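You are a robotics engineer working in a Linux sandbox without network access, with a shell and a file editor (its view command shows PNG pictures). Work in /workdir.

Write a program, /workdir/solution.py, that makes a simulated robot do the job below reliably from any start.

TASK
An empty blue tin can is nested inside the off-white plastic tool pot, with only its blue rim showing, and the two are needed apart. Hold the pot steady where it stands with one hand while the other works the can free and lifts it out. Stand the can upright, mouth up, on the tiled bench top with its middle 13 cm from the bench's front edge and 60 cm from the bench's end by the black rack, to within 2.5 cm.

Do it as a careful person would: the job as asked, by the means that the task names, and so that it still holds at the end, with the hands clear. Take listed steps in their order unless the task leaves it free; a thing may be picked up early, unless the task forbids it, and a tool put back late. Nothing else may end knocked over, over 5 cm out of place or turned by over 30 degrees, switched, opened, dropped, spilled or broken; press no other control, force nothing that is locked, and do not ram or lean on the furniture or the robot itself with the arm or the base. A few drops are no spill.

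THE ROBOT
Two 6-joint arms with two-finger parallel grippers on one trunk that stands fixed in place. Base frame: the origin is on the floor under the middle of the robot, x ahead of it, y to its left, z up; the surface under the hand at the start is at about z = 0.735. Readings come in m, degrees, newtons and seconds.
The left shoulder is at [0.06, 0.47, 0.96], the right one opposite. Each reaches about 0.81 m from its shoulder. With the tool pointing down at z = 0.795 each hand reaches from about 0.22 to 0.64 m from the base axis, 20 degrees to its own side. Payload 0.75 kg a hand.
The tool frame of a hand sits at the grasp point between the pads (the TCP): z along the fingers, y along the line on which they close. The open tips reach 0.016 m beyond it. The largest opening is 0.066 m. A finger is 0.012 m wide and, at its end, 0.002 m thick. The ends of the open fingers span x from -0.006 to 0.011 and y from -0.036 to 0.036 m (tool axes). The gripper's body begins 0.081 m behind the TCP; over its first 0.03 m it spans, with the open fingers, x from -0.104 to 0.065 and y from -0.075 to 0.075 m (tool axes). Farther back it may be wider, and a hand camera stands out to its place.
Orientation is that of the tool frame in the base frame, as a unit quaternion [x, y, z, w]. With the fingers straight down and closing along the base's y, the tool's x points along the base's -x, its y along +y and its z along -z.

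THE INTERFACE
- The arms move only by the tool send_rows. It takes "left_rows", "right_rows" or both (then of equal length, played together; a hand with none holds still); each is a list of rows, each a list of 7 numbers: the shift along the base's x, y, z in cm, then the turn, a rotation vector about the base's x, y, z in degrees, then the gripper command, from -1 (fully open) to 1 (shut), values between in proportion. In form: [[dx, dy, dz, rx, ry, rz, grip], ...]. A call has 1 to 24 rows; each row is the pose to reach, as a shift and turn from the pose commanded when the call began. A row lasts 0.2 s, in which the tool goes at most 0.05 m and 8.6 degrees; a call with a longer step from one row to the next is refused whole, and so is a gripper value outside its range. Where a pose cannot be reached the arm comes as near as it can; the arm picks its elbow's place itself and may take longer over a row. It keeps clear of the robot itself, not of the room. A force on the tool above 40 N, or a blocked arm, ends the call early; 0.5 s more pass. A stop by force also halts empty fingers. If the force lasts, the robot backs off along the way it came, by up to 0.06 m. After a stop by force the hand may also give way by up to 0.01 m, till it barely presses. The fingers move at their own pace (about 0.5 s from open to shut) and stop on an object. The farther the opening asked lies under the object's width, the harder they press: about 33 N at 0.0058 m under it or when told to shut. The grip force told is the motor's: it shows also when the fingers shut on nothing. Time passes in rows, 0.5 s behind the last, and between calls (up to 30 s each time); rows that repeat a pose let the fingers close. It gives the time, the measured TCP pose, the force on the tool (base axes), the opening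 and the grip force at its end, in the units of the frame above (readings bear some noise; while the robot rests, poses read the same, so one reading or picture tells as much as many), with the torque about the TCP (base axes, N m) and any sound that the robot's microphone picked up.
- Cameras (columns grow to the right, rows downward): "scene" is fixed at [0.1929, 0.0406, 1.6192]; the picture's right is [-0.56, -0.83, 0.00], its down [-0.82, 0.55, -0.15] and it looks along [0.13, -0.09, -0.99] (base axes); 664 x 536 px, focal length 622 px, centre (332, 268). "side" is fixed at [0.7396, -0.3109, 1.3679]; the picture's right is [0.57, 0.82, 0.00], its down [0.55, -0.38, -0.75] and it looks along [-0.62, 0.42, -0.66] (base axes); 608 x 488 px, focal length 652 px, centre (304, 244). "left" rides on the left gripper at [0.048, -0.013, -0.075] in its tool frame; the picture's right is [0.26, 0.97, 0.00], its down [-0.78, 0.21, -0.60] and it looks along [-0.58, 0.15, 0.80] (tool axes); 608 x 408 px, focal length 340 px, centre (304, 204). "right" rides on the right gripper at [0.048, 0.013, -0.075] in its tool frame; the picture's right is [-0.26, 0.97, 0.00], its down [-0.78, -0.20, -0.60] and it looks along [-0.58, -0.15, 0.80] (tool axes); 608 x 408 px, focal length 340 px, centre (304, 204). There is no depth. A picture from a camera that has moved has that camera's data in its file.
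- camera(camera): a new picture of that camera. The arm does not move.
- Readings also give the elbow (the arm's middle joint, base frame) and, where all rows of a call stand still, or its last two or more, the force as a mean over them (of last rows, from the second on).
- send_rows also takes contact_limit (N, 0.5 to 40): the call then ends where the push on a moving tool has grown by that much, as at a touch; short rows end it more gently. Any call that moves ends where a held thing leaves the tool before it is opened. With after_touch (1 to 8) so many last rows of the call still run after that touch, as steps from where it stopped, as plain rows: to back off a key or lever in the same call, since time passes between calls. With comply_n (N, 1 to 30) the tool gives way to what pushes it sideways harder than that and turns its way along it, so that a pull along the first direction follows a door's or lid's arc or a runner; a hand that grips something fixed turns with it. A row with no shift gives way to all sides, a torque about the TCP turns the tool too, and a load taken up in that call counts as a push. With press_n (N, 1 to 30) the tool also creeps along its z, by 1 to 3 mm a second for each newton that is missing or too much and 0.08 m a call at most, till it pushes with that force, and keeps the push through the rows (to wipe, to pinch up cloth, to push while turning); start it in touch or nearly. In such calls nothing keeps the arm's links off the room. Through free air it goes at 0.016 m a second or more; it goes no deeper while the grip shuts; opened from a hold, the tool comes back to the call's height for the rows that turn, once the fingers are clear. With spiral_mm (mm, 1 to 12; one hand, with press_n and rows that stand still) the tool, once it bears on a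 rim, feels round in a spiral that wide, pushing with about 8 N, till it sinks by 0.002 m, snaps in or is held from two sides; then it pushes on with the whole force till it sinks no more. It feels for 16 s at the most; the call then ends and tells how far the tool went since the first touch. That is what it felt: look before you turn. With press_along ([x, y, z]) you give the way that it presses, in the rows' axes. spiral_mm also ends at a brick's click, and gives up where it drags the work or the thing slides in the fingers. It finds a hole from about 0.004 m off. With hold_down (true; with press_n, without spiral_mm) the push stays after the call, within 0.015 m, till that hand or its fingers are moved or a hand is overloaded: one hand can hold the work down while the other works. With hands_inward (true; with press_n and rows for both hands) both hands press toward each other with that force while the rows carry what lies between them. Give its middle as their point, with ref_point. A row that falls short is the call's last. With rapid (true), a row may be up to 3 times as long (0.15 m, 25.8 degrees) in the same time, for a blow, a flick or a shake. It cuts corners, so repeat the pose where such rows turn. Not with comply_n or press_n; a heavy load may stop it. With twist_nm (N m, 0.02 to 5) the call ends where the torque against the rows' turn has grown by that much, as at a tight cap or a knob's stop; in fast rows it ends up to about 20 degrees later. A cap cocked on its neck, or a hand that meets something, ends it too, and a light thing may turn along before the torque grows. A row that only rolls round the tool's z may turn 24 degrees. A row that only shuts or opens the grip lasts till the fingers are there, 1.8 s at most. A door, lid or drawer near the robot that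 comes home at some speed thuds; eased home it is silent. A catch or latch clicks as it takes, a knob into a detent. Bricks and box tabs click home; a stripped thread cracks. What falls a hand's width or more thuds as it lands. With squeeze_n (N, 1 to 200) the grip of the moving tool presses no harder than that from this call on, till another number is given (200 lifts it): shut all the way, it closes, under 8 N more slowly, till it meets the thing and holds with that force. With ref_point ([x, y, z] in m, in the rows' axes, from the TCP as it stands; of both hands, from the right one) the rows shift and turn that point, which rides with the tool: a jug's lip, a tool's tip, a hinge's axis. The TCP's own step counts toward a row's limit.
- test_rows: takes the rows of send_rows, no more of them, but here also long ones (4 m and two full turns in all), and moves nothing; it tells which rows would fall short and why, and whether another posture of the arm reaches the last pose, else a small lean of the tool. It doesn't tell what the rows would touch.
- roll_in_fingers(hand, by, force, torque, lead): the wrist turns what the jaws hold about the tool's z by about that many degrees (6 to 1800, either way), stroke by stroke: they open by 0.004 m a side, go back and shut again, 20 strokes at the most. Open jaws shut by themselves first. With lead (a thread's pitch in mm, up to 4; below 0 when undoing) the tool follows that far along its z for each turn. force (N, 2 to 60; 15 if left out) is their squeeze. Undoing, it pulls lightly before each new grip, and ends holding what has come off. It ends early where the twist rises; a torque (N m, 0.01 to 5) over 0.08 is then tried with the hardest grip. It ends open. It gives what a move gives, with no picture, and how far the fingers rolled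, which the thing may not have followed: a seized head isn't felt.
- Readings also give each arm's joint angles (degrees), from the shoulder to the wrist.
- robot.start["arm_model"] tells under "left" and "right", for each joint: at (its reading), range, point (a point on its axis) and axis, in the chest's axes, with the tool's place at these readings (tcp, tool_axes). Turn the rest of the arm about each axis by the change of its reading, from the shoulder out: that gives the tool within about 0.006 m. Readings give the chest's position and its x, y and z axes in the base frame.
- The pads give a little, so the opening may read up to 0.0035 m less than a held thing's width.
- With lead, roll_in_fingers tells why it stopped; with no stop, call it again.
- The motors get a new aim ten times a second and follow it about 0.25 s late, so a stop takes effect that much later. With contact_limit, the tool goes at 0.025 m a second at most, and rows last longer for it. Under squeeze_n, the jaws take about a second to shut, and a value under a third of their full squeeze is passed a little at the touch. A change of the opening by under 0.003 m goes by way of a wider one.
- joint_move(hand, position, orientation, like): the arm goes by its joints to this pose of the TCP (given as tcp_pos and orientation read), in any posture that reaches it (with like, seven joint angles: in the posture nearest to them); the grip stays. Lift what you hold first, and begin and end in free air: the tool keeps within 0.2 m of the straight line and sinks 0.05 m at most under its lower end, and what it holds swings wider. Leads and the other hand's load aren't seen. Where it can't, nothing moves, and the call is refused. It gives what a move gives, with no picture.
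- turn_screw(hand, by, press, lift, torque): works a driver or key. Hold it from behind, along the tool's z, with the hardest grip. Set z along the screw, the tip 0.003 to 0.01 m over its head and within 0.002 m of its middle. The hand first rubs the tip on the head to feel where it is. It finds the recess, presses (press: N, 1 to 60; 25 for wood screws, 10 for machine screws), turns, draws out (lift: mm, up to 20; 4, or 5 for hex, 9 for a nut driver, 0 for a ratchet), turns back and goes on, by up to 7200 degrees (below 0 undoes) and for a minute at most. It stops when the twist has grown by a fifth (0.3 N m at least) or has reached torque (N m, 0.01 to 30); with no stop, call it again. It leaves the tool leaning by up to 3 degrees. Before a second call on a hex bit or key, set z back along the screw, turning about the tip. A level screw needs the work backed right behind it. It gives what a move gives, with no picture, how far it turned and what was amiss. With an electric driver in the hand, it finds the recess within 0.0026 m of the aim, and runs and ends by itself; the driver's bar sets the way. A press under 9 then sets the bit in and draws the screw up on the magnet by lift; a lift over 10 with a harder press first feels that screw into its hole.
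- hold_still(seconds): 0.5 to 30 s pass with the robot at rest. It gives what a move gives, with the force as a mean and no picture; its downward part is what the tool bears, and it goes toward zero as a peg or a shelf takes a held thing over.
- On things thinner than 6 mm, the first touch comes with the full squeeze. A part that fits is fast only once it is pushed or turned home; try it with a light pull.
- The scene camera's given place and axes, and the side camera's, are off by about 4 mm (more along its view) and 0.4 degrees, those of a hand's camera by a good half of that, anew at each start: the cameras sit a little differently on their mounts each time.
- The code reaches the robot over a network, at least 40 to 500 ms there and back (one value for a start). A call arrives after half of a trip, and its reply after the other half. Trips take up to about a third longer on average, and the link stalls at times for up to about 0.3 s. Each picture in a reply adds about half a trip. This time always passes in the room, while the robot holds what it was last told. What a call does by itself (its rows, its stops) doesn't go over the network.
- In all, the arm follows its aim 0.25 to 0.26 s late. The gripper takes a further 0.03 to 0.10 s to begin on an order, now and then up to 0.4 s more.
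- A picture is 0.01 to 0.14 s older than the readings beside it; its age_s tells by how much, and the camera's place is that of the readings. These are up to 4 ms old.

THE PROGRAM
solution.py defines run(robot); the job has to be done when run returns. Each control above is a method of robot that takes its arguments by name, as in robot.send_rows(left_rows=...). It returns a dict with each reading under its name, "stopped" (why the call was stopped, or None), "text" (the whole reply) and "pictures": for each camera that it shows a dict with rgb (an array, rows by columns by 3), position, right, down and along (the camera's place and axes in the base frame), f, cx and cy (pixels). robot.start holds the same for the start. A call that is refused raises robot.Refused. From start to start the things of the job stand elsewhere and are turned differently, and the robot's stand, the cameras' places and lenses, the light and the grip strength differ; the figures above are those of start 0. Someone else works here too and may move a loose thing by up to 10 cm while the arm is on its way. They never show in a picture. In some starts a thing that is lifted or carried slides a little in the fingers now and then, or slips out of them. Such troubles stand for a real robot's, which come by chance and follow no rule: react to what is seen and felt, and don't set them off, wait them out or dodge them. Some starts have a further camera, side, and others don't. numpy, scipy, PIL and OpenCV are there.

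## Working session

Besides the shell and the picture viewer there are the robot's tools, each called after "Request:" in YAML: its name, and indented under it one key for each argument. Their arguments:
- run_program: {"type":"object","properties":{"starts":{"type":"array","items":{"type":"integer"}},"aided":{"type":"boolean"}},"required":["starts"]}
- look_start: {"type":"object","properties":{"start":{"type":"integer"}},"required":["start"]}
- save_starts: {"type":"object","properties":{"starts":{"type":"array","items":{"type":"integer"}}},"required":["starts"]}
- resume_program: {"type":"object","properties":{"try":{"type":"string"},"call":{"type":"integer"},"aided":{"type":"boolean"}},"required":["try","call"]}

Start 0 reads:
clock: 0.0
left_tcp_pos: [0.346, 0.0751, 1.0315]
left_orientation: [0.001, 1.0, 0.005, -0.004]
left_wrist_force: [-0.6, 0.2, -0.4]
left_torque: [-0.05, -0.05, -0.02]
left_finger_gap: 0.066
left_gripper_force: 0.0
left_joint angles: [54.0, 27.7, 0.0, 56.0, 0.1, 97.1, 53.9]
left_elbow: [0.1729, 0.315, 1.1979]
right_tcp_pos: [0.3828, -0.1677, 0.9512]
right_orientation: [0.0, 1.0, -0.004, -0.004]
right_wrist_force: [1.7, 0.2, -0.1]
right_torque: [-0.04, 0.06, 0.0]
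right_finger_gap: 0.066
right_gripper_force: 0.1
right_joint angles: [43.1, 19.0, 0.0, 85.2, 0.1, 76.5, 43.0]
right_elbow: [0.172, -0.3651, 1.2241]
chest position: [0.0001, 0.0, 0.9601]
chest axes: [[1.0, 0.0, 0.0], [0.0, 1.0, 0.0], [0.0, 0.0, 1.0]]
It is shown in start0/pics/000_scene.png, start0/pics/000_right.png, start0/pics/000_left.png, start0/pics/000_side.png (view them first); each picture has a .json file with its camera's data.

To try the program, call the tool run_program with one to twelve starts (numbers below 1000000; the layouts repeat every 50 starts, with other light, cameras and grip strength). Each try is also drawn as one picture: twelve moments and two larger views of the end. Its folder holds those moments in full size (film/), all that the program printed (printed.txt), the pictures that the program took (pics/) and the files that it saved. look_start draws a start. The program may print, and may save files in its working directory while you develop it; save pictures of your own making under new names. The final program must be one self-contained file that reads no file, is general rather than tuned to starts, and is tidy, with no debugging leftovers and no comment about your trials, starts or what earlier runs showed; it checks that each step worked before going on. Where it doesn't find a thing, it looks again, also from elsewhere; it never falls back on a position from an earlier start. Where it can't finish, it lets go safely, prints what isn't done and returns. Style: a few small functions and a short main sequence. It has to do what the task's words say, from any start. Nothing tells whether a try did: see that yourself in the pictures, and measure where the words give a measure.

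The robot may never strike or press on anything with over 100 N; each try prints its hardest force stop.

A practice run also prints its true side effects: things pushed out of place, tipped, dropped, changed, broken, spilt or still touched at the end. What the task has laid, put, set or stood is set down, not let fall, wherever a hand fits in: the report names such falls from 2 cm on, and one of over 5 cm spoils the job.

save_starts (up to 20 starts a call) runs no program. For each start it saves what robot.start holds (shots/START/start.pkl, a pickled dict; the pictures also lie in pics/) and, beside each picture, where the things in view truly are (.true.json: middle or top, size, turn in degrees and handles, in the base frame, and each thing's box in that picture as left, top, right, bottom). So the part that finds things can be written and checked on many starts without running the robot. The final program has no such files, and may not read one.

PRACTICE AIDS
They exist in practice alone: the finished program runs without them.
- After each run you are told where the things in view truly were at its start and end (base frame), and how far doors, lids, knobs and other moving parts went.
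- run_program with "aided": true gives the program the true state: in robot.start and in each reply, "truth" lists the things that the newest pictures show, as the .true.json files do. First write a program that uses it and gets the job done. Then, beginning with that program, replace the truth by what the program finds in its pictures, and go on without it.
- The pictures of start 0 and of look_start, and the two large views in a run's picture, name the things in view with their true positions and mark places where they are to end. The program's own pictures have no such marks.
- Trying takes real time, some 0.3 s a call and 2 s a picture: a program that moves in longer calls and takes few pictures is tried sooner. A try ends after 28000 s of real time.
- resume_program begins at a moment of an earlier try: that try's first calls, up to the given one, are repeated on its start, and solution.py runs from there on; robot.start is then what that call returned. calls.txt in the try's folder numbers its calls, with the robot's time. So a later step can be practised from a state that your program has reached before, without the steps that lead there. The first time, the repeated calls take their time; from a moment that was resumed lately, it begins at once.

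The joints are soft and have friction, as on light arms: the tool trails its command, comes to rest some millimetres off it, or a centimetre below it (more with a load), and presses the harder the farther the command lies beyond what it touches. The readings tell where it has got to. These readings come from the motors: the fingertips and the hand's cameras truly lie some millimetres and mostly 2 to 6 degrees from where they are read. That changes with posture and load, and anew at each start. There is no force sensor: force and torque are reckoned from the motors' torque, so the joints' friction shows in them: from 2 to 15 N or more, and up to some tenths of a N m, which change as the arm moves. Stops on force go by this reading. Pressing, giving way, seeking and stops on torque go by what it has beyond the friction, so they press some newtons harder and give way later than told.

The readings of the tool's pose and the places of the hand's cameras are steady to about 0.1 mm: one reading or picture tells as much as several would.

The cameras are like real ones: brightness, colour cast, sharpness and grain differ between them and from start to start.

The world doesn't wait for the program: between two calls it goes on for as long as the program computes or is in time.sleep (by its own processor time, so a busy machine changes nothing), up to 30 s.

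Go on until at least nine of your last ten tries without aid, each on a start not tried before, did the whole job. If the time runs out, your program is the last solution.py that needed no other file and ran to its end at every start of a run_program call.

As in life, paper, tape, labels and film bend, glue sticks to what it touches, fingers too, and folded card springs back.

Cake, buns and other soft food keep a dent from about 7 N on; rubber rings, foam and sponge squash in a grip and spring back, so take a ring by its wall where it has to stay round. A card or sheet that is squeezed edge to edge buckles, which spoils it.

```bash
cd /workdir; ls -laR . | head -50; cat start0/pics/*.json; nproc; python3 -V
```

```text
.:
total 16
drwxr-xr-x  4 agent agent 4096 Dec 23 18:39 .
drwxr-xr-x 22 root  root  4096 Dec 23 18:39 ..
drwxr-xr-x  2 agent agent 4096 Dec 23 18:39 pics
drwxr-xr-x  3 agent agent 4096 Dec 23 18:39 start0

./pics:
total 8
drwxr-xr-x 2 agent agent 4096 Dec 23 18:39 .
drwxr-xr-x 4 agent agent 4096 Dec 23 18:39 ..

./start0:
total 12
drwxr-xr-x 3 agent agent 4096 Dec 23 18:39 .
drwxr-xr-x 4 agent agent 4096 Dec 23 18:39 ..
drwxr-xr-x 2 agent agent 4096 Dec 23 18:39 pics

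./start0/pics:
total 1780
drwxr-xr-x 2 agent agent   4096 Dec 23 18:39 .
drwxr-xr-x 3 agent agent   4096 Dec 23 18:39 ..
-rw-r--r-- 1 agent agent    196 Jan  1  1970 000_left.json
-rw-r--r-- 1 agent agent 403688 Jan  1  1970 000_left.png
-rw-r--r-- 1 agent agent    200 Jan  1  1970 000_right.json
-rw-r--r-- 1 agent agent 369053 Jan  1  1970 000_right.png
-rw-r--r-- 1 agent agent    196 Jan  1  1970 000_scene.json
-rw-r--r-- 1 agent agent 564017 Jan  1  1970 000_scene.png
-rw-r--r-- 1 agent agent    196 Jan  1  1970 000_side.json
-rw-r--r-- 1 agent agent 454330 Jan  1  1970 000_side.png
{"position": [0.2982, 0.062, 1.1057], "right": [-0.2536, 0.9672, 0.0127], "down": [0.7826, 0.1975, 0.5904], "along": [0.5685, 0.1597, -0.807], "f": 339.9, "cx": 304.0, "cy": 204.0, "age_s": 0.037}{"position": [0.3359, -0.1548, 1.0266], "right": [0.2563, 0.9666, -0.0086], "down": [0.7816, -0.202, 0.5901], "along": [0.5686, -0.1581, -0.8073], "f": 339.9, "cx": 304.0, "cy": 204.0, "age_s": 0.023}{"position": [0.1929, 0.0406, 1.6192], "right": [-0.5593, -0.829, 0.0], "down": [-0.8194, 0.5528, -0.1519], "along": [0.126, -0.085, -0.9884], "f": 621.5, "cx": 332.0, "cy": 268.0, "age_s": 0.033}{"position": [0.7396, -0.3109, 1.3679], "right": [0.568, 0.823, 0.0], "down": [0.5465, -0.3771, -0.7478], "along": [-0.6154, 0.4247, -0.6639], "f": 652.3, "cx": 304.0, "cy": 244.0, "age_s": 0.037}2
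Python 3.13.15
```

View /workdir/start0/pics/000_scene.png

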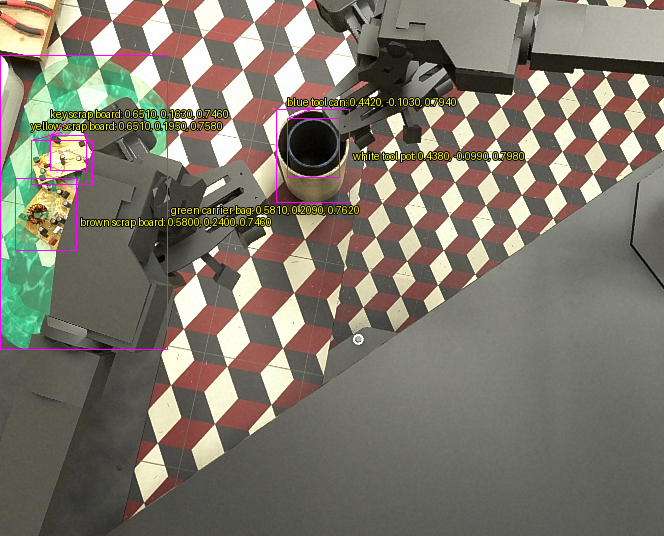

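View /workdir/start0/pics/000_right.png

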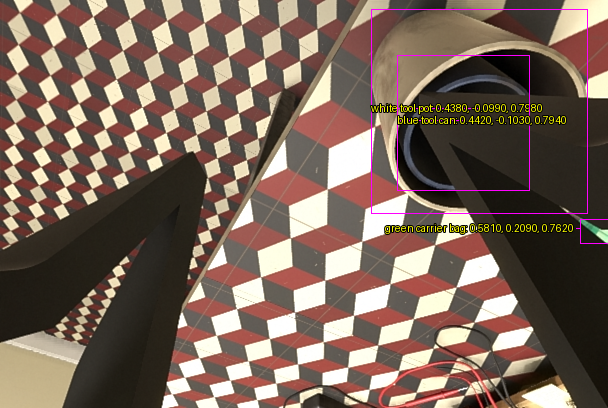

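View /workdir/start0/pics/000_left.png

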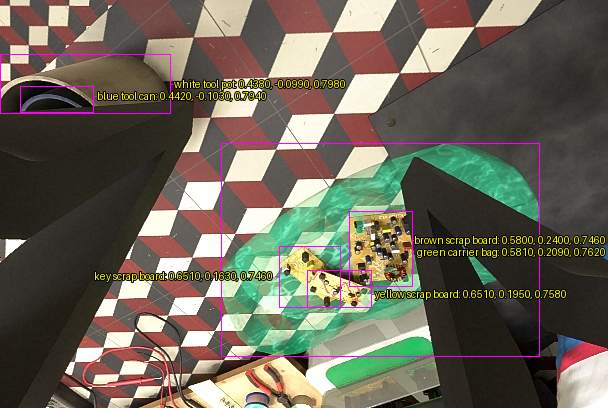

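View /workdir/start0/pics/000_side.png

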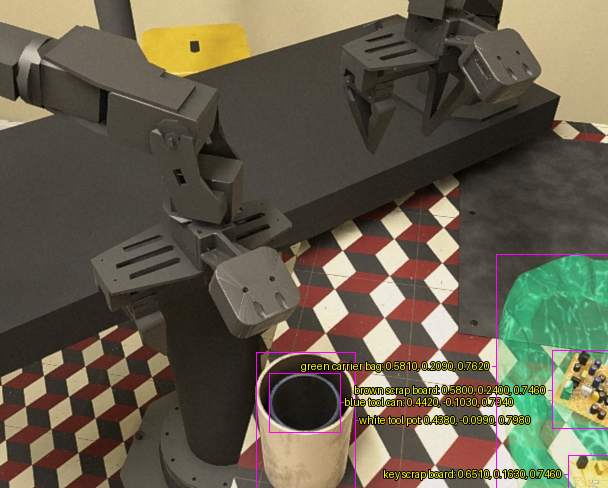

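Request:
save_starts:
  starts: [0,1,2,3,4,5,6,7,8,9,10,11,12,13,14,15,16,17,18,19]

```text
shots/0: start.pkl, pics/000_scene.true.json, pics/000_right.true.json, pics/000_left.true.json, pics/000_side.true.json
shots/1: start.pkl, pics/000_scene.true.json, pics/000_right.true.json, pics/000_left.true.json, pics/000_side.true.json
shots/2: start.pkl, pics/000_scene.true.json, pics/000_right.true.json, pics/000_left.true.json, pics/000_side.true.json
shots/3: start.pkl, pics/000_scene.true.json, pics/000_right.true.json, pics/000_left.true.json, pics/000_side.true.json
shots/4: start.pkl, pics/000_scene.true.json, pics/000_right.true.json, pics/000_left.true.json, pics/000_side.true.json
shots/5: start.pkl, pics/000_scene.true.json, pics/000_right.true.json, pics/000_left.true.json, pics/000_side.true.json
shots/6: start.pkl, pics/000_scene.true.json, pics/000_right.true.json, pics/000_left.true.json, pics/000_side.true.json
shots/7: start.pkl, pics/000_scene.true.json, pics/000_right.true.json, pics/000_left.true.json, pics/000_side.true.json
shots/8: start.pkl, pics/000_scene.true.json, pics/000_right.true.json, pics/000_left.true.json, pics/000_side.true.json
shots/9: start.pkl, pics/000_scene.true.json, pics/000_right.true.json, pics/000_left.true.json, pics/000_side.true.json
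shots/10: start.pkl, pics/000_scene.true.json, pics/000_right.true.json, pics/000_left.true.json, pics/000_side.true.json
shots/11: start.pkl, pics/000_scene.true.json, pics/000_right.true.json, pics/000_left.true.json, pics/000_side.true.json
shots/12: start.pkl, pics/000_scene.true.json, pics/000_right.true.json, pics/000_left.true.json, pics/000_side.true.json
shots/13: start.pkl, pics/000_scene.true.json, pics/000_right.true.json, pics/000_left.true.json, pics/000_side.true.json
shots/14: start.pkl, pics/000_scene.true.json, pics/000_right.true.json, pics/000_left.true.json, pics/000_side.true.json
shots/15: start.pkl, pics/000_scene.true.json, pics/000_right.true.json, pics/000_left.true.json, pics/000_side.true.json
shots/16: start.pkl, pics/000_scene.true.json, pics/000_right.true.json, pics/000_left.true.json, pics/000_side.true.json
shots/17: start.pkl, pics/000_scene.true.json, pics/000_right.true.json, pics/000_left.true.json, pics/000_side.true.json
shots/18: start.pkl, pics/000_scene.true.json, pics/000_right.true.json, pics/000_left.true.json, pics/000_side.true.json
shots/19: start.pkl, pics/000_scene.true.json, pics/000_right.true.json, pics/000_left.true.json, pics/000_side.true.json
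```

Request:
look_start:
  start: 1

```text
clock: 0.0
left_tcp_pos: [0.326, 0.1387, 1.0425]
left_orientation: [0.001, 1.0, 0.005, -0.003]
left_wrist_force: [0.7, -0.5, -0.5]
left_torque: [0.07, 0.01, -0.01]
left_finger_gap: 0.066
left_gripper_force: 0.0
left_joint angles: [51.3, 13.3, 0.0, 75.9, 0.0, 91.4, 51.1]
left_elbow: [0.1391, 0.3709, 1.2381]
right_tcp_pos: [0.3372, -0.1063, 1.0298]
right_orientation: [-0.001, 1.0, -0.005, -0.005]
right_wrist_force: [0.3, 0.0, -0.6]
right_torque: [-0.01, 0.03, -0.02]
right_finger_gap: 0.066
right_gripper_force: 0.1
right_joint angles: [52.6, 20.4, 0.0, 67.8, 0.2, 92.6, 52.5]
right_elbow: [0.1569, -0.3419, 1.2202]
chest position: [0.0002, 0.0001, 0.96]
chest axes: [[1.0, 0.0, 0.0], [0.0, 1.0, 0.0], [0.0, 0.0, 1.0]]
pictures: runs/002_start1/pics/000_scene.png, runs/002_start1/pics/000_right.png, runs/002_start1/pics/000_left.png, runs/002_start1/pics/000_side.png
```

```bash
cd /workdir; ls shots/0 shots/0/pics; for c in scene right left side; do cat shots/0/pics/000_$c.true.json; echo; done; python3 -c "
import pickle
s=pickle.load(open('shots/0/start.pkl','rb'))
for k,v in s.items():
    if k=='pictures':
        for c,p in v.items(): print(c,{a:(b if a!='rgb' else b.shape) for a,b in p.items()})
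    else: print(k,repr(v))
"
```

```text
shots/0:
pics
start.pkl

shots/0/pics:
000_left.json
000_left.png
000_left.true.json
000_right.json
000_right.png
000_right.true.json
000_scene.json
000_scene.png
000_scene.true.json
000_side.json
000_side.png
000_side.true.json
{"time_s": 0.0, "things": [{"name": "white tool pot", "centre": [0.438, -0.099, 0.798], "size": [0.094, 0.092, 0.125], "yaw": -45.0, "tilt": 0, "foot_top_z": [0.735, 0.86], "box": [276, 109, 349, 202]}, {"name": "blue tool can", "centre": [0.442, -0.103, 0.794], "size": [0.068, 0.068, 0.11], "yaw": -45.0, "tilt": 0, "foot_top_z": [0.739, 0.849], "box": [287, 118, 339, 177]}, {"name": "tiled bench top", "top": [0.813, -0.389, 0.735], "size": [1.7, 0.23], "yaw": -45.0}, {"name": "green carrier bag", "centre": [0.581, 0.209, 0.762], "corners": [[0.763, 0.158, 0.771], [0.529, 0.389, 0.768], [0.4, 0.26, 0.773], [0.632, 0.026, 0.768]], "top_z": 0.809, "box": [0, 55, 167, 349]}, {"name": "brown scrap board", "centre": [0.58, 0.24, 0.746], "size": [0.085, 0.12, 0.018], "yaw": -70.0, "tilt": 0, "foot_top_z": [0.737, 0.754], "box": [15, 178, 76, 250]}, {"name": "yellow scrap board", "centre": [0.651, 0.195, 0.758], "size": [0.04, 0.085, 0.008], "yaw": -13.0, "tilt": 0, "foot_top_z": [0.754, 0.762], "box": [31, 140, 92, 184]}, {"name": "key scrap board", "centre": [0.651, 0.163, 0.746], "size": [0.05, 0.11, 0.018], "yaw": -35.0, "tilt": 0, "foot_top_z": [0.737, 0.754], "box": [50, 135, 86, 170]}]}
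{"time_s": 0.0, "things": [{"name": "white tool pot", "centre": [0.438, -0.099, 0.798], "size": [0.094, 0.092, 0.125], "yaw": -45.0, "tilt": 0, "foot_top_z": [0.735, 0.86], "box": [371, 9, 587, 213]}, {"name": "blue tool can", "centre": [0.442, -0.103, 0.794], "size": [0.068, 0.068, 0.11], "yaw": -45.0, "tilt": 0, "foot_top_z": [0.739, 0.849], "box": [397, 55, 529, 190]}, {"name": "tiled bench top", "top": [0.813, -0.389, 0.735], "size": [1.7, 0.23], "yaw": -45.0}, {"name": "green carrier bag", "centre": [0.581, 0.209, 0.762], "corners": [[0.763, 0.158, 0.771], [0.529, 0.389, 0.768], [0.4, 0.26, 0.773], [0.632, 0.026, 0.768]], "top_z": 0.809, "box": [580, 219, 608, 243]}, {"name": "brown scrap board", "centre": [0.58, 0.24, 0.746], "size": [0.085, 0.12, 0.018], "yaw": -70.0, "tilt": 0, "foot_top_z": [0.737, 0.754]}, {"name": "yellow scrap board", "centre": [0.651, 0.195, 0.758], "size": [0.04, 0.085, 0.008], "yaw": -13.0, "tilt": 0, "foot_top_z": [0.754, 0.762]}, {"name": "key scrap board", "centre": [0.651, 0.163, 0.746], "size": [0.05, 0.11, 0.018], "yaw": -35.0, "tilt": 0, "foot_top_z": [0.737, 0.754]}]}
{"time_s": 0.0, "things": [{"name": "white tool pot", "centre": [0.438, -0.099, 0.798], "size": [0.094, 0.092, 0.125], "yaw": -45.0, "tilt": 0, "foot_top_z": [0.735, 0.86], "box": [0, 54, 170, 113]}, {"name": "blue tool can", "centre": [0.442, -0.103, 0.794], "size": [0.068, 0.068, 0.11], "yaw": -45.0, "tilt": 0, "foot_top_z": [0.739, 0.849], "box": [20, 86, 93, 112]}, {"name": "tiled bench top", "top": [0.813, -0.389, 0.735], "size": [1.7, 0.23], "yaw": -45.0}, {"name": "green carrier bag", "centre": [0.581, 0.209, 0.762], "corners": [[0.763, 0.158, 0.771], [0.529, 0.389, 0.768], [0.4, 0.26, 0.773], [0.632, 0.026, 0.768]], "top_z": 0.809, "box": [221, 143, 539, 356]},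 {"name": "brown scrap board", "centre": [0.58, 0.24, 0.746], "size": [0.085, 0.12, 0.018], "yaw": -70.0, "tilt": 0, "foot_top_z": [0.737, 0.754], "box": [349, 211, 412, 286]}, {"name": "yellow scrap board", "centre": [0.651, 0.195, 0.758], "size": [0.04, 0.085, 0.008], "yaw": -13.0, "tilt": 0, "foot_top_z": [0.754, 0.762], "box": [307, 270, 371, 307]}, {"name": "key scrap board", "centre": [0.651, 0.163, 0.746], "size": [0.05, 0.11, 0.018], "yaw": -35.0, "tilt": 0, "foot_top_z": [0.737, 0.754], "box": [279, 246, 340, 307]}]}
{"time_s": 0.0, "things": [{"name": "white tool pot", "centre": [0.438, -0.099, 0.798], "size": [0.094, 0.092, 0.125], "yaw": -45.0, "tilt": 0, "foot_top_z": [0.735, 0.86], "box": [256, 352, 355, 488]}, {"name": "blue tool can", "centre": [0.442, -0.103, 0.794], "size": [0.068, 0.068, 0.11], "yaw": -45.0, "tilt": 0, "foot_top_z": [0.739, 0.849], "box": [269, 373, 340, 432]}, {"name": "tiled bench top", "top": [0.813, -0.389, 0.735], "size": [1.7, 0.23], "yaw": -45.0}, {"name": "green carrier bag", "centre": [0.581, 0.209, 0.762], "corners": [[0.763, 0.158, 0.771], [0.529, 0.389, 0.768], [0.4, 0.26, 0.773], [0.632, 0.026, 0.768]], "top_z": 0.809, "box": [496, 254, 608, 488]}, {"name": "brown scrap board", "centre": [0.58, 0.24, 0.746], "size": [0.085, 0.12, 0.018], "yaw": -70.0, "tilt": 0, "foot_top_z": [0.737, 0.754], "box": [552, 350, 608, 428]}, {"name": "yellow scrap board", "centre": [0.651, 0.195, 0.758], "size": [0.04, 0.085, 0.008], "yaw": -13.0, "tilt": 0, "foot_top_z": [0.754, 0.762]}, {"name": "key scrap board", "centre": [0.651, 0.163, 0.746], "size": [0.05, 0.11, 0.018], "yaw": -35.0, "tilt": 0, "foot_top_z": [0.737, 0.754], "box": [568, 455, 608, 488]}]}
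stopped None
text 'clock: 0.0\nleft_tcp_pos: [0.346, 0.0751, 1.0315]\nleft_orientation: [0.001, 1.0, 0.005, -0.004]\nleft_wrist_force: [-0.6, 0.2, -0.4]\nleft_torque: [-0.05, -0.05, -0.02]\nleft_finger_gap: 0.066\nleft_gripper_force: 0.0\nleft_joint angles: [54.0, 27.7, 0.0, 56.0, 0.1, 97.1, 53.9]\nleft_elbow: [0.1729, 0.315, 1.1979]\nright_tcp_pos: [0.3828, -0.1677, 0.9512]\nright_orientation: [0.0, 1.0, -0.004, -0.004]\nright_wrist_force: [1.7, 0.2, -0.1]\nright_torque: [-0.04, 0.06, 0.0]\nright_finger_gap: 0.066\nright_gripper_force: 0.1\nright_joint angles: [43.1, 19.0, 0.0, 85.2, 0.1, 76.5, 43.0]\nright_elbow: [0.172, -0.3651, 1.2241]\nchest position: [0.0001, 0.0, 0.9601]\nchest axes: [[1.0, 0.0, 0.0], [0.0, 1.0, 0.0], [0.0, 0.0, 1.0]]'
clock 0.0
left_tcp_pos [0.346, 0.0751, 1.0315]
left_orientation [0.001, 1.0, 0.005, -0.004]
left_wrist_force [-0.6, 0.2, -0.4]
left_torque [-0.05, -0.05, -0.02]
left_finger_gap 0.066
left_gripper_force 0.0
left_joint angles [54.0, 27.7, 0.0, 56.0, 0.1, 97.1, 53.9]
left_elbow [0.1729, 0.315, 1.1979]
right_tcp_pos [0.3828, -0.1677, 0.9512]
right_orientation [0.0, 1.0, -0.004, -0.004]
right_wrist_force [1.7, 0.2, -0.1]
right_torque [-0.04, 0.06, 0.0]
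right_finger_gap 0.066
right_gripper_force 0.1
right_joint angles [43.1, 19.0, 0.0, 85.2, 0.1, 76.5, 43.0]
right_elbow [0.172, -0.3651, 1.2241]
chest position [0.0001, 0.0, 0.9601]
chest axes [[1.0, 0.0, 0.0], [0.0, 1.0, 0.0], [0.0, 0.0, 1.0]]
scene {'position': array([0.1929, 0.0406, 1.6192]), 'right': array([-0.5593, -0.829 ,  0.    ]), 'down': array([-0.8194,  0.5528, -0.1519]), 'along': array([ 0.126 , -0.085 , -0.9884]), 'f': 621.5, 'cx': 332.0, 'cy': 268.0, 'age_s': 0.033, 'rgb': (536, 664, 3)}
right {'position': array([ 0.3359, -0.1548,  1.0266]), 'right': array([ 0.2563,  0.9666, -0.0086]), 'down': array([ 0.7816, -0.202 ,  0.5901]), 'along': array([ 0.5686, -0.1581, -0.8073]), 'f': 339.9, 'cx': 304.0, 'cy': 204.0, 'age_s': 0.023, 'rgb': (408, 608, 3)}
left {'position': array([0.2982, 0.062 , 1.1057]), 'right': array([-0.2536,  0.9672,  0.0127]), 'down': array([0.7826, 0.1975, 0.5904]), 'along': array([ 0.5685,  0.1597, -0.807 ]), 'f': 339.9, 'cx': 304.0, 'cy': 204.0, 'age_s': 0.037, 'rgb': (408, 608, 3)}
side {'position': array([ 0.7396, -0.3109,  1.3679]), 'right': array([0.568, 0.823, 0.   ]), 'down': array([ 0.5465, -0.3771, -0.7478]), 'along': array([-0.6154,  0.4247, -0.6639]), 'f': 652.3, 'cx': 304.0, 'cy': 244.0, 'age_s': 0.037, 'rgb': (488, 608, 3)}
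arm_model {'left': {'at': [54.04, 27.68, 0.0, 55.98, 0.14, 97.12, 53.94], 'range': [[-175.0, 175.0], [-104.0, 70.0], [0.0, 0.0], [2.0, 178.0], [-175.0, 175.0], [-105.0, 126.0], [-175.0, 175.0]], 'point': [[0.06, 0.47, -0.0481], [0.06, 0.47, 0.0], [0.06, 0.47, 0.0], [0.1728, 0.3145, 0.238], [0.2895, 0.1536, 0.2601], [0.3479, 0.0732, 0.2711], [0.3469, 0.0742, 0.1664]], 'axis': [[0.0, 0.0, -1.0], [0.8094, 0.5872, 0.0], [0.0, 0.0, 0.0], [0.8094, 0.5872, 0.0], [-0.5836, 0.8045, -0.1103], [0.8096, 0.587, -0.0024], [0.0099, -0.0097, 0.9999]], 'slides': [False, False, False, False, False, False, False], 'tcp': [0.346, 0.0751, 0.0714], 'tool_axes': [[-1.0, 0.0011, 0.0091], [0.0012, 1.0, 0.0097], [-0.0091, 0.0097, -0.9999]]}, 'right': {'at': [43.12, 18.95, 0.0, 85.2, 0.06, 76.5, 43.03], 'range': [[-175.0, 175.0], [-104.0, 70.0], [0.0, 0.0], [2.0, 178.0], [-175.0, 175.0], [-105.0, 126.0], [-175.0, 175.0]], 'point': [[0.06, -0.47, -0.048], [0.06, -0.47, 0.0], [0.06, -0.47, 0.0], [0.1722, -0.3649, 0.2644], [0.3138, -0.2324, 0.2155], [0.3846, -0.1661, 0.191], [0.3836, -0.1668, 0.0863]], 'axis': [[0.0, 0.0, 1.0], [-0.6835, 0.7299, 0.0], [0.0, 0.0, 0.0], [-0.6835, 0.7299, 0.0], [0.7078, 0.6628, -0.2446], [-0.6834, 0.7301, 0.0009], [-0.009, -0.0072, -0.9999]], 'slides': [False, False, False, False, False, False, False], 'tcp': [0.3828, -0.1675, -0.0087], 'tool_axes': [[-1.0, -0.0006, 0.0082], [-0.0006, 1.0, -0.0072], [-0.0082, -0.0072, -0.9999]]}}
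```

View /workdir/runs/002_start1/pics/000_scene.png

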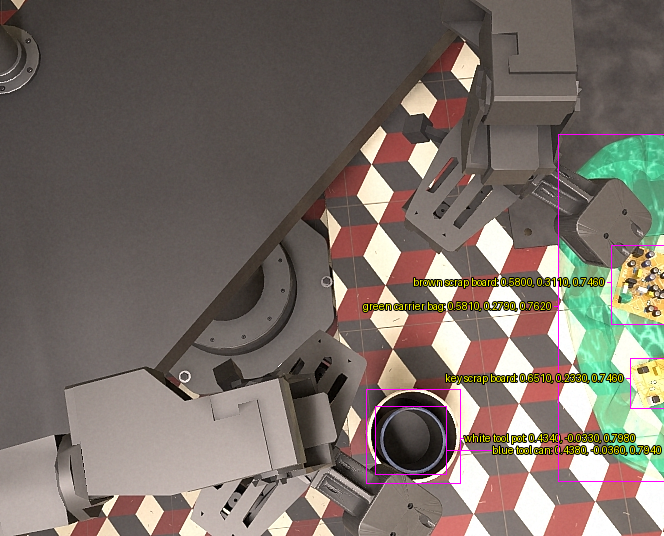

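View /workdir/runs/002_start1/pics/000_side.png

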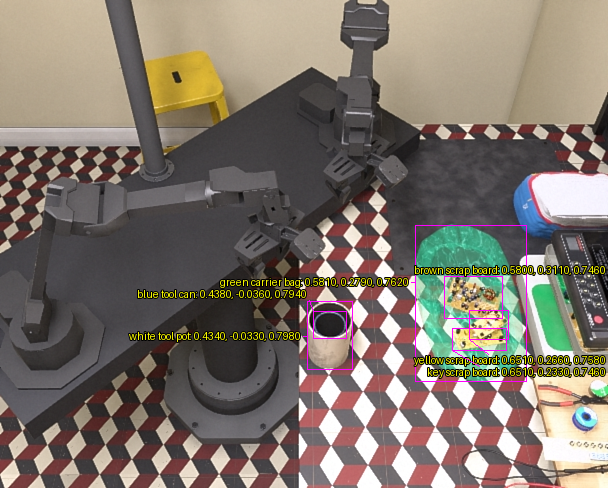

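```bash
cd /workdir; mkdir -p dev; cat > dev/sheet.py <<'E'
import sys, pickle, numpy as np, cv2, os
def sheet(imgs, cols, w, path, labels=None):
    out=[]
    h=int(w*0.81)
    for i,im in enumerate(imgs):
        c=np.zeros((h,w,3),np.uint8)
        if im is not None:
            s=min(w/im.shape[1],h/im.shape[0]); r=cv2.resize(im,None,fx=s,fy=s,interpolation=cv2.INTER_AREA)
            c[:r.shape[0],:r.shape[1]]=r[:h,:w]
        if labels: cv2.putText(c,str(labels[i]),(4,18),0,0.6,(0,255,255),2)
        out.append(c)
    while len(out)%cols: out.append(np.zeros((h,w,3),np.uint8))
    cv2.imwrite(path,np.vstack([np.hstack(out[i:i+cols]) for i in range(0,len(out),cols)])[:,:,::-1])
if __name__=='__main__':
    cam=sys.argv[1]; a,b=int(sys.argv[2]),int(sys.argv[3])
    ims=[]
    for s in range(a,b):
        p=pickle.load(open(f'shots/{s}/start.pkl','rb'))['pictures']
        ims.append(p[cam]['rgb'] if cam in p else None)
    sheet(ims,4,480,f'dev/sheet_{cam}.png',list(range(a,b)))
E
python3 dev/sheet.py scene 0 12; python3 dev/sheet.py side 0 12
python3 - <<'E'
import json,pickle,numpy as np
for s in range(20):
    T={}
    for c in ['scene','right','left','side']:
        try:
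            for t in json.load(open(f'/workdir/shots/{s}/pics/000_{c}.true.json'))['things']: T[t['name']]=t
        except Exception as e: pass
    st=pickle.load(open(f'/workdir/shots/{s}/start.pkl','rb'))
    print(s,T['white tool pot']['centre'],T['white tool pot']['size'],T['blue tool can']['centre'],T['blue tool can']['size'],T['tiled bench top'],st['pictures']['scene']['position'],st['pictures']['scene']['f'])
    print('    ',[k for k in T])
E
```

```text
0 [0.438, -0.099, 0.798] [0.094, 0.092, 0.125] [0.442, -0.103, 0.794] [0.068, 0.068, 0.11] {'name': 'tiled bench top', 'top': [0.813, -0.389, 0.735], 'size': [1.7, 0.23], 'yaw': -45.0} [0.1929 0.0406 1.6192] 621.5
     ['white tool pot', 'blue tool can', 'tiled bench top', 'green carrier bag', 'brown scrap board', 'yellow scrap board', 'key scrap board']
1 [0.434, -0.033, 0.798] [0.094, 0.092, 0.125] [0.438, -0.036, 0.794] [0.068, 0.068, 0.11] {'name': 'tiled bench top', 'top': [0.813, -0.318, 0.735], 'size': [1.7, 0.23], 'yaw': -45.0} [ 0.3594 -0.0688  1.6093] 712.9
     ['white tool pot', 'blue tool can', 'tiled bench top', 'green carrier bag', 'brown scrap board', 'yellow scrap board', 'key scrap board']
2 [0.523, -0.184, 0.798] [0.094, 0.092, 0.125] [0.527, -0.187, 0.794] [0.068, 0.068, 0.11] {'name': 'tiled bench top', 'top': [0.778, -0.424, 0.735], 'size': [1.7, 0.23], 'yaw': -45.0} [ 0.3777 -0.1372  1.7066] 630.2
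     ['white tool pot', 'blue tool can', 'tiled bench top', 'green carrier bag', 'brown scrap board']
3 [0.613, -0.132, 0.798] [0.094, 0.092, 0.125] [0.617, -0.136, 0.794] [0.068, 0.068, 0.11] {'name': 'tiled bench top', 'top': [0.849, -0.354, 0.735], 'size': [1.7, 0.23], 'yaw': -45.0} [ 0.5487 -0.1893  1.6699] 594.4
     ['white tool pot', 'blue tool can', 'tiled bench top', 'green carrier bag', 'brown scrap board', 'key scrap board']
4 [0.593, -0.112, 0.798] [0.094, 0.092, 0.125] [0.597, -0.116, 0.794] [0.068, 0.068, 0.11] {'name': 'tiled bench top', 'top': [0.849, -0.354, 0.735], 'size': [1.7, 0.23], 'yaw': -45.0} [0.4546 0.0681 1.6844] 695.7
     ['white tool pot', 'blue tool can', 'tiled bench top', 'green carrier bag', 'brown scrap board', 'yellow scrap board', 'key scrap board']
5 [0.474, -0.064, 0.798] [0.094, 0.092, 0.125] [0.477, -0.067, 0.794] [0.068, 0.068, 0.11] {'name': 'tiled bench top', 'top': [0.778, -0.424, 0.735], 'size': [1.7, 0.23], 'yaw': -45.0} [ 0.0701 -0.0978  1.6302] 669.3
     ['white tool pot', 'blue tool can', 'tiled bench top', 'green carrier bag', 'brown scrap board', 'yellow scrap board', 'key scrap board', 'cooker less key']
6 [0.602, -0.192, 0.798] [0.094, 0.092, 0.125] [0.606, -0.196, 0.794] [0.068, 0.068, 0.11] {'name': 'tiled bench top', 'top': [0.813, -0.389, 0.735], 'size': [1.7, 0.23], 'yaw': -45.0} [ 0.6028 -0.092   1.6872] 538.7
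     ['white tool pot', 'blue tool can', 'tiled bench top', 'green carrier bag', 'brown scrap board', 'key scrap board', 'yellow scrap board']
7 [0.608, -0.127, 0.798] [0.094, 0.092, 0.125] [0.612, -0.131, 0.794] [0.068, 0.068, 0.11] {'name': 'tiled bench top', 'top': [0.849, -0.354, 0.735], 'size': [1.7, 0.23], 'yaw': -45.0} [ 0.3216 -0.1201  1.702 ] 656.7
     ['white tool pot', 'blue tool can', 'tiled bench top', 'green carrier bag', 'brown scrap board']
8 [0.525, -0.012, 0.798] [0.094, 0.092, 0.125] [0.529, -0.016, 0.794] [0.068, 0.068, 0.11] {'name': 'tiled bench top', 'top': [0.813, -0.389, 0.735], 'size': [1.7, 0.23], 'yaw': -45.0} [0.1494 0.1151 1.6097] 643.3
     ['white tool pot', 'blue tool can', 'tiled bench top', 'green carrier bag', 'brown scrap board', 'yellow scrap board', 'key scrap board']
9 [0.634, -0.224, 0.798] [0.094, 0.092, 0.125] [0.638, -0.228, 0.794] [0.068, 0.068, 0.11] {'name': 'tiled bench top', 'top': [0.849, -0.424, 0.735], 'size': [1.7, 0.23], 'yaw': -45.0} [ 0.2833 -0.304   1.699 ] 638.4
     ['white tool pot', 'blue tool can', 'tiled bench top', 'green carrier bag', 'brown scrap board', 'key scrap board', 'yellow scrap board']
10 [0.621, -0.211, 0.798] [0.094, 0.092, 0.125] [0.624, -0.214, 0.794] [0.068, 0.068, 0.11] {'name': 'tiled bench top', 'top': [0.849, -0.424, 0.735], 'size': [1.7, 0.23], 'yaw': -45.0} [0.5242 0.0941 1.6838] 736.3
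     ['white tool pot', 'blue tool can', 'tiled bench top', 'green carrier bag']
11 [0.537, -0.198, 0.798] [0.094, 0.092, 0.125] [0.541, -0.202, 0.794] [0.068, 0.068, 0.11] {'name': 'tiled bench top', 'top': [0.778, -0.424, 0.735], 'size': [1.7, 0.23], 'yaw': -45.0} [0.4461 0.1667 1.6584] 633.6
     ['white tool pot', 'blue tool can', 'tiled bench top', 'green carrier bag', 'brown scrap board']
12 [0.41, -0.071, 0.798] [0.094, 0.092, 0.125] [0.414, -0.074, 0.794] [0.068, 0.068, 0.11] {'name': 'tiled bench top', 'top': [0.778, -0.424, 0.735], 'size': [1.7, 0.23], 'yaw': -45.0} [0.1181 0.002  1.6018] 623.2
     ['white tool pot', 'blue tool can', 'tiled bench top', 'green carrier bag', 'brown scrap board', 'yellow scrap board', 'key scrap board']
13 [0.464, -0.074, 0.798] [0.094, 0.092, 0.125] [0.467, -0.077, 0.794] [0.068, 0.068, 0.11] {'name': 'tiled bench top', 'top': [0.849, -0.354, 0.735], 'size': [1.7, 0.23], 'yaw': -45.0} [0.2008 0.0507 1.6034] 630.5
     ['white tool pot', 'blue tool can', 'tiled bench top', 'green carrier bag', 'brown scrap board', 'yellow scrap board', 'key scrap board']
14 [0.454, -0.115, 0.798] [0.094, 0.092, 0.125] [0.457, -0.118, 0.794] [0.068, 0.068, 0.11] {'name': 'tiled bench top', 'top': [0.742, -0.389, 0.735], 'size': [1.7, 0.23], 'yaw': -45.0} [ 0.1252 -0.0898  1.6501] 728.2
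     ['white tool pot', 'blue tool can', 'tiled bench top', 'green carrier bag', 'brown scrap board', 'yellow scrap board', 'key scrap board', 'cooker rice key', 'cooker milk key', 'cooker soup key', 'cooker fry key', 'stored circuit board', 'long nose pliers handle']
15 [0.566, -0.156, 0.798] [0.094, 0.092, 0.125] [0.57, -0.16, 0.794] [0.068, 0.068, 0.11] {'name': 'tiled bench top', 'top': [0.813, -0.389, 0.735], 'size': [1.7, 0.23], 'yaw': -45.0} [ 0.1525 -0.1859  1.6502] 671.9
     ['white tool pot', 'blue tool can', 'tiled bench top', 'green carrier bag', 'brown scrap board', 'yellow scrap board', 'key scrap board', 'stored circuit board']
16 [0.533, -0.194, 0.798] [0.094, 0.092, 0.125] [0.537, -0.197, 0.794] [0.068, 0.068, 0.11] {'name': 'tiled bench top', 'top': [0.778, -0.424, 0.735], 'size': [1.7, 0.23], 'yaw': -45.0} [ 0.2583 -0.0339  1.6961] 539.2
     ['white tool pot', 'blue tool can', 'tiled bench top', 'green carrier bag', 'brown scrap board', 'yellow scrap board', 'key scrap board', 'cooker less key', 'cooker more key', 'cooker rice key']
17 [0.484, -0.073, 0.798] [0.094, 0.092, 0.125] [0.487, -0.077, 0.794] [0.068, 0.068, 0.11] {'name': 'tiled bench top', 'top': [0.778, -0.353, 0.735], 'size': [1.7, 0.23], 'yaw': -45.0} [0.2393 0.1232 1.6465] 736.3
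     ['white tool pot', 'blue tool can', 'tiled bench top', 'green carrier bag', 'brown scrap board', 'yellow scrap board', 'key scrap board']
18 [0.522, -0.016, 0.798] [0.094, 0.092, 0.125] [0.525, -0.019, 0.794] [0.068, 0.068, 0.11] {'name': 'tiled bench top', 'top': [0.813, -0.389, 0.735], 'size': [1.7, 0.23], 'yaw': -45.0} [0.6091 0.0244 1.5913] 605.0
     ['white tool pot', 'blue tool can', 'tiled bench top', 'green carrier bag', 'brown scrap board', 'yellow scrap board', 'key scrap board']
19 [0.414, -0.052, 0.798] [0.094, 0.092, 0.125] [0.418, -0.056, 0.794] [0.068, 0.068, 0.11] {'name': 'tiled bench top', 'top': [0.813, -0.318, 0.735], 'size': [1.7, 0.23], 'yaw': -45.0} [0.3428 0.0932 1.6087] 736.3
     ['white tool pot', 'blue tool can', 'tiled bench top', 'green carrier bag', 'brown scrap board', 'yellow scrap board', 'key scrap board']
```

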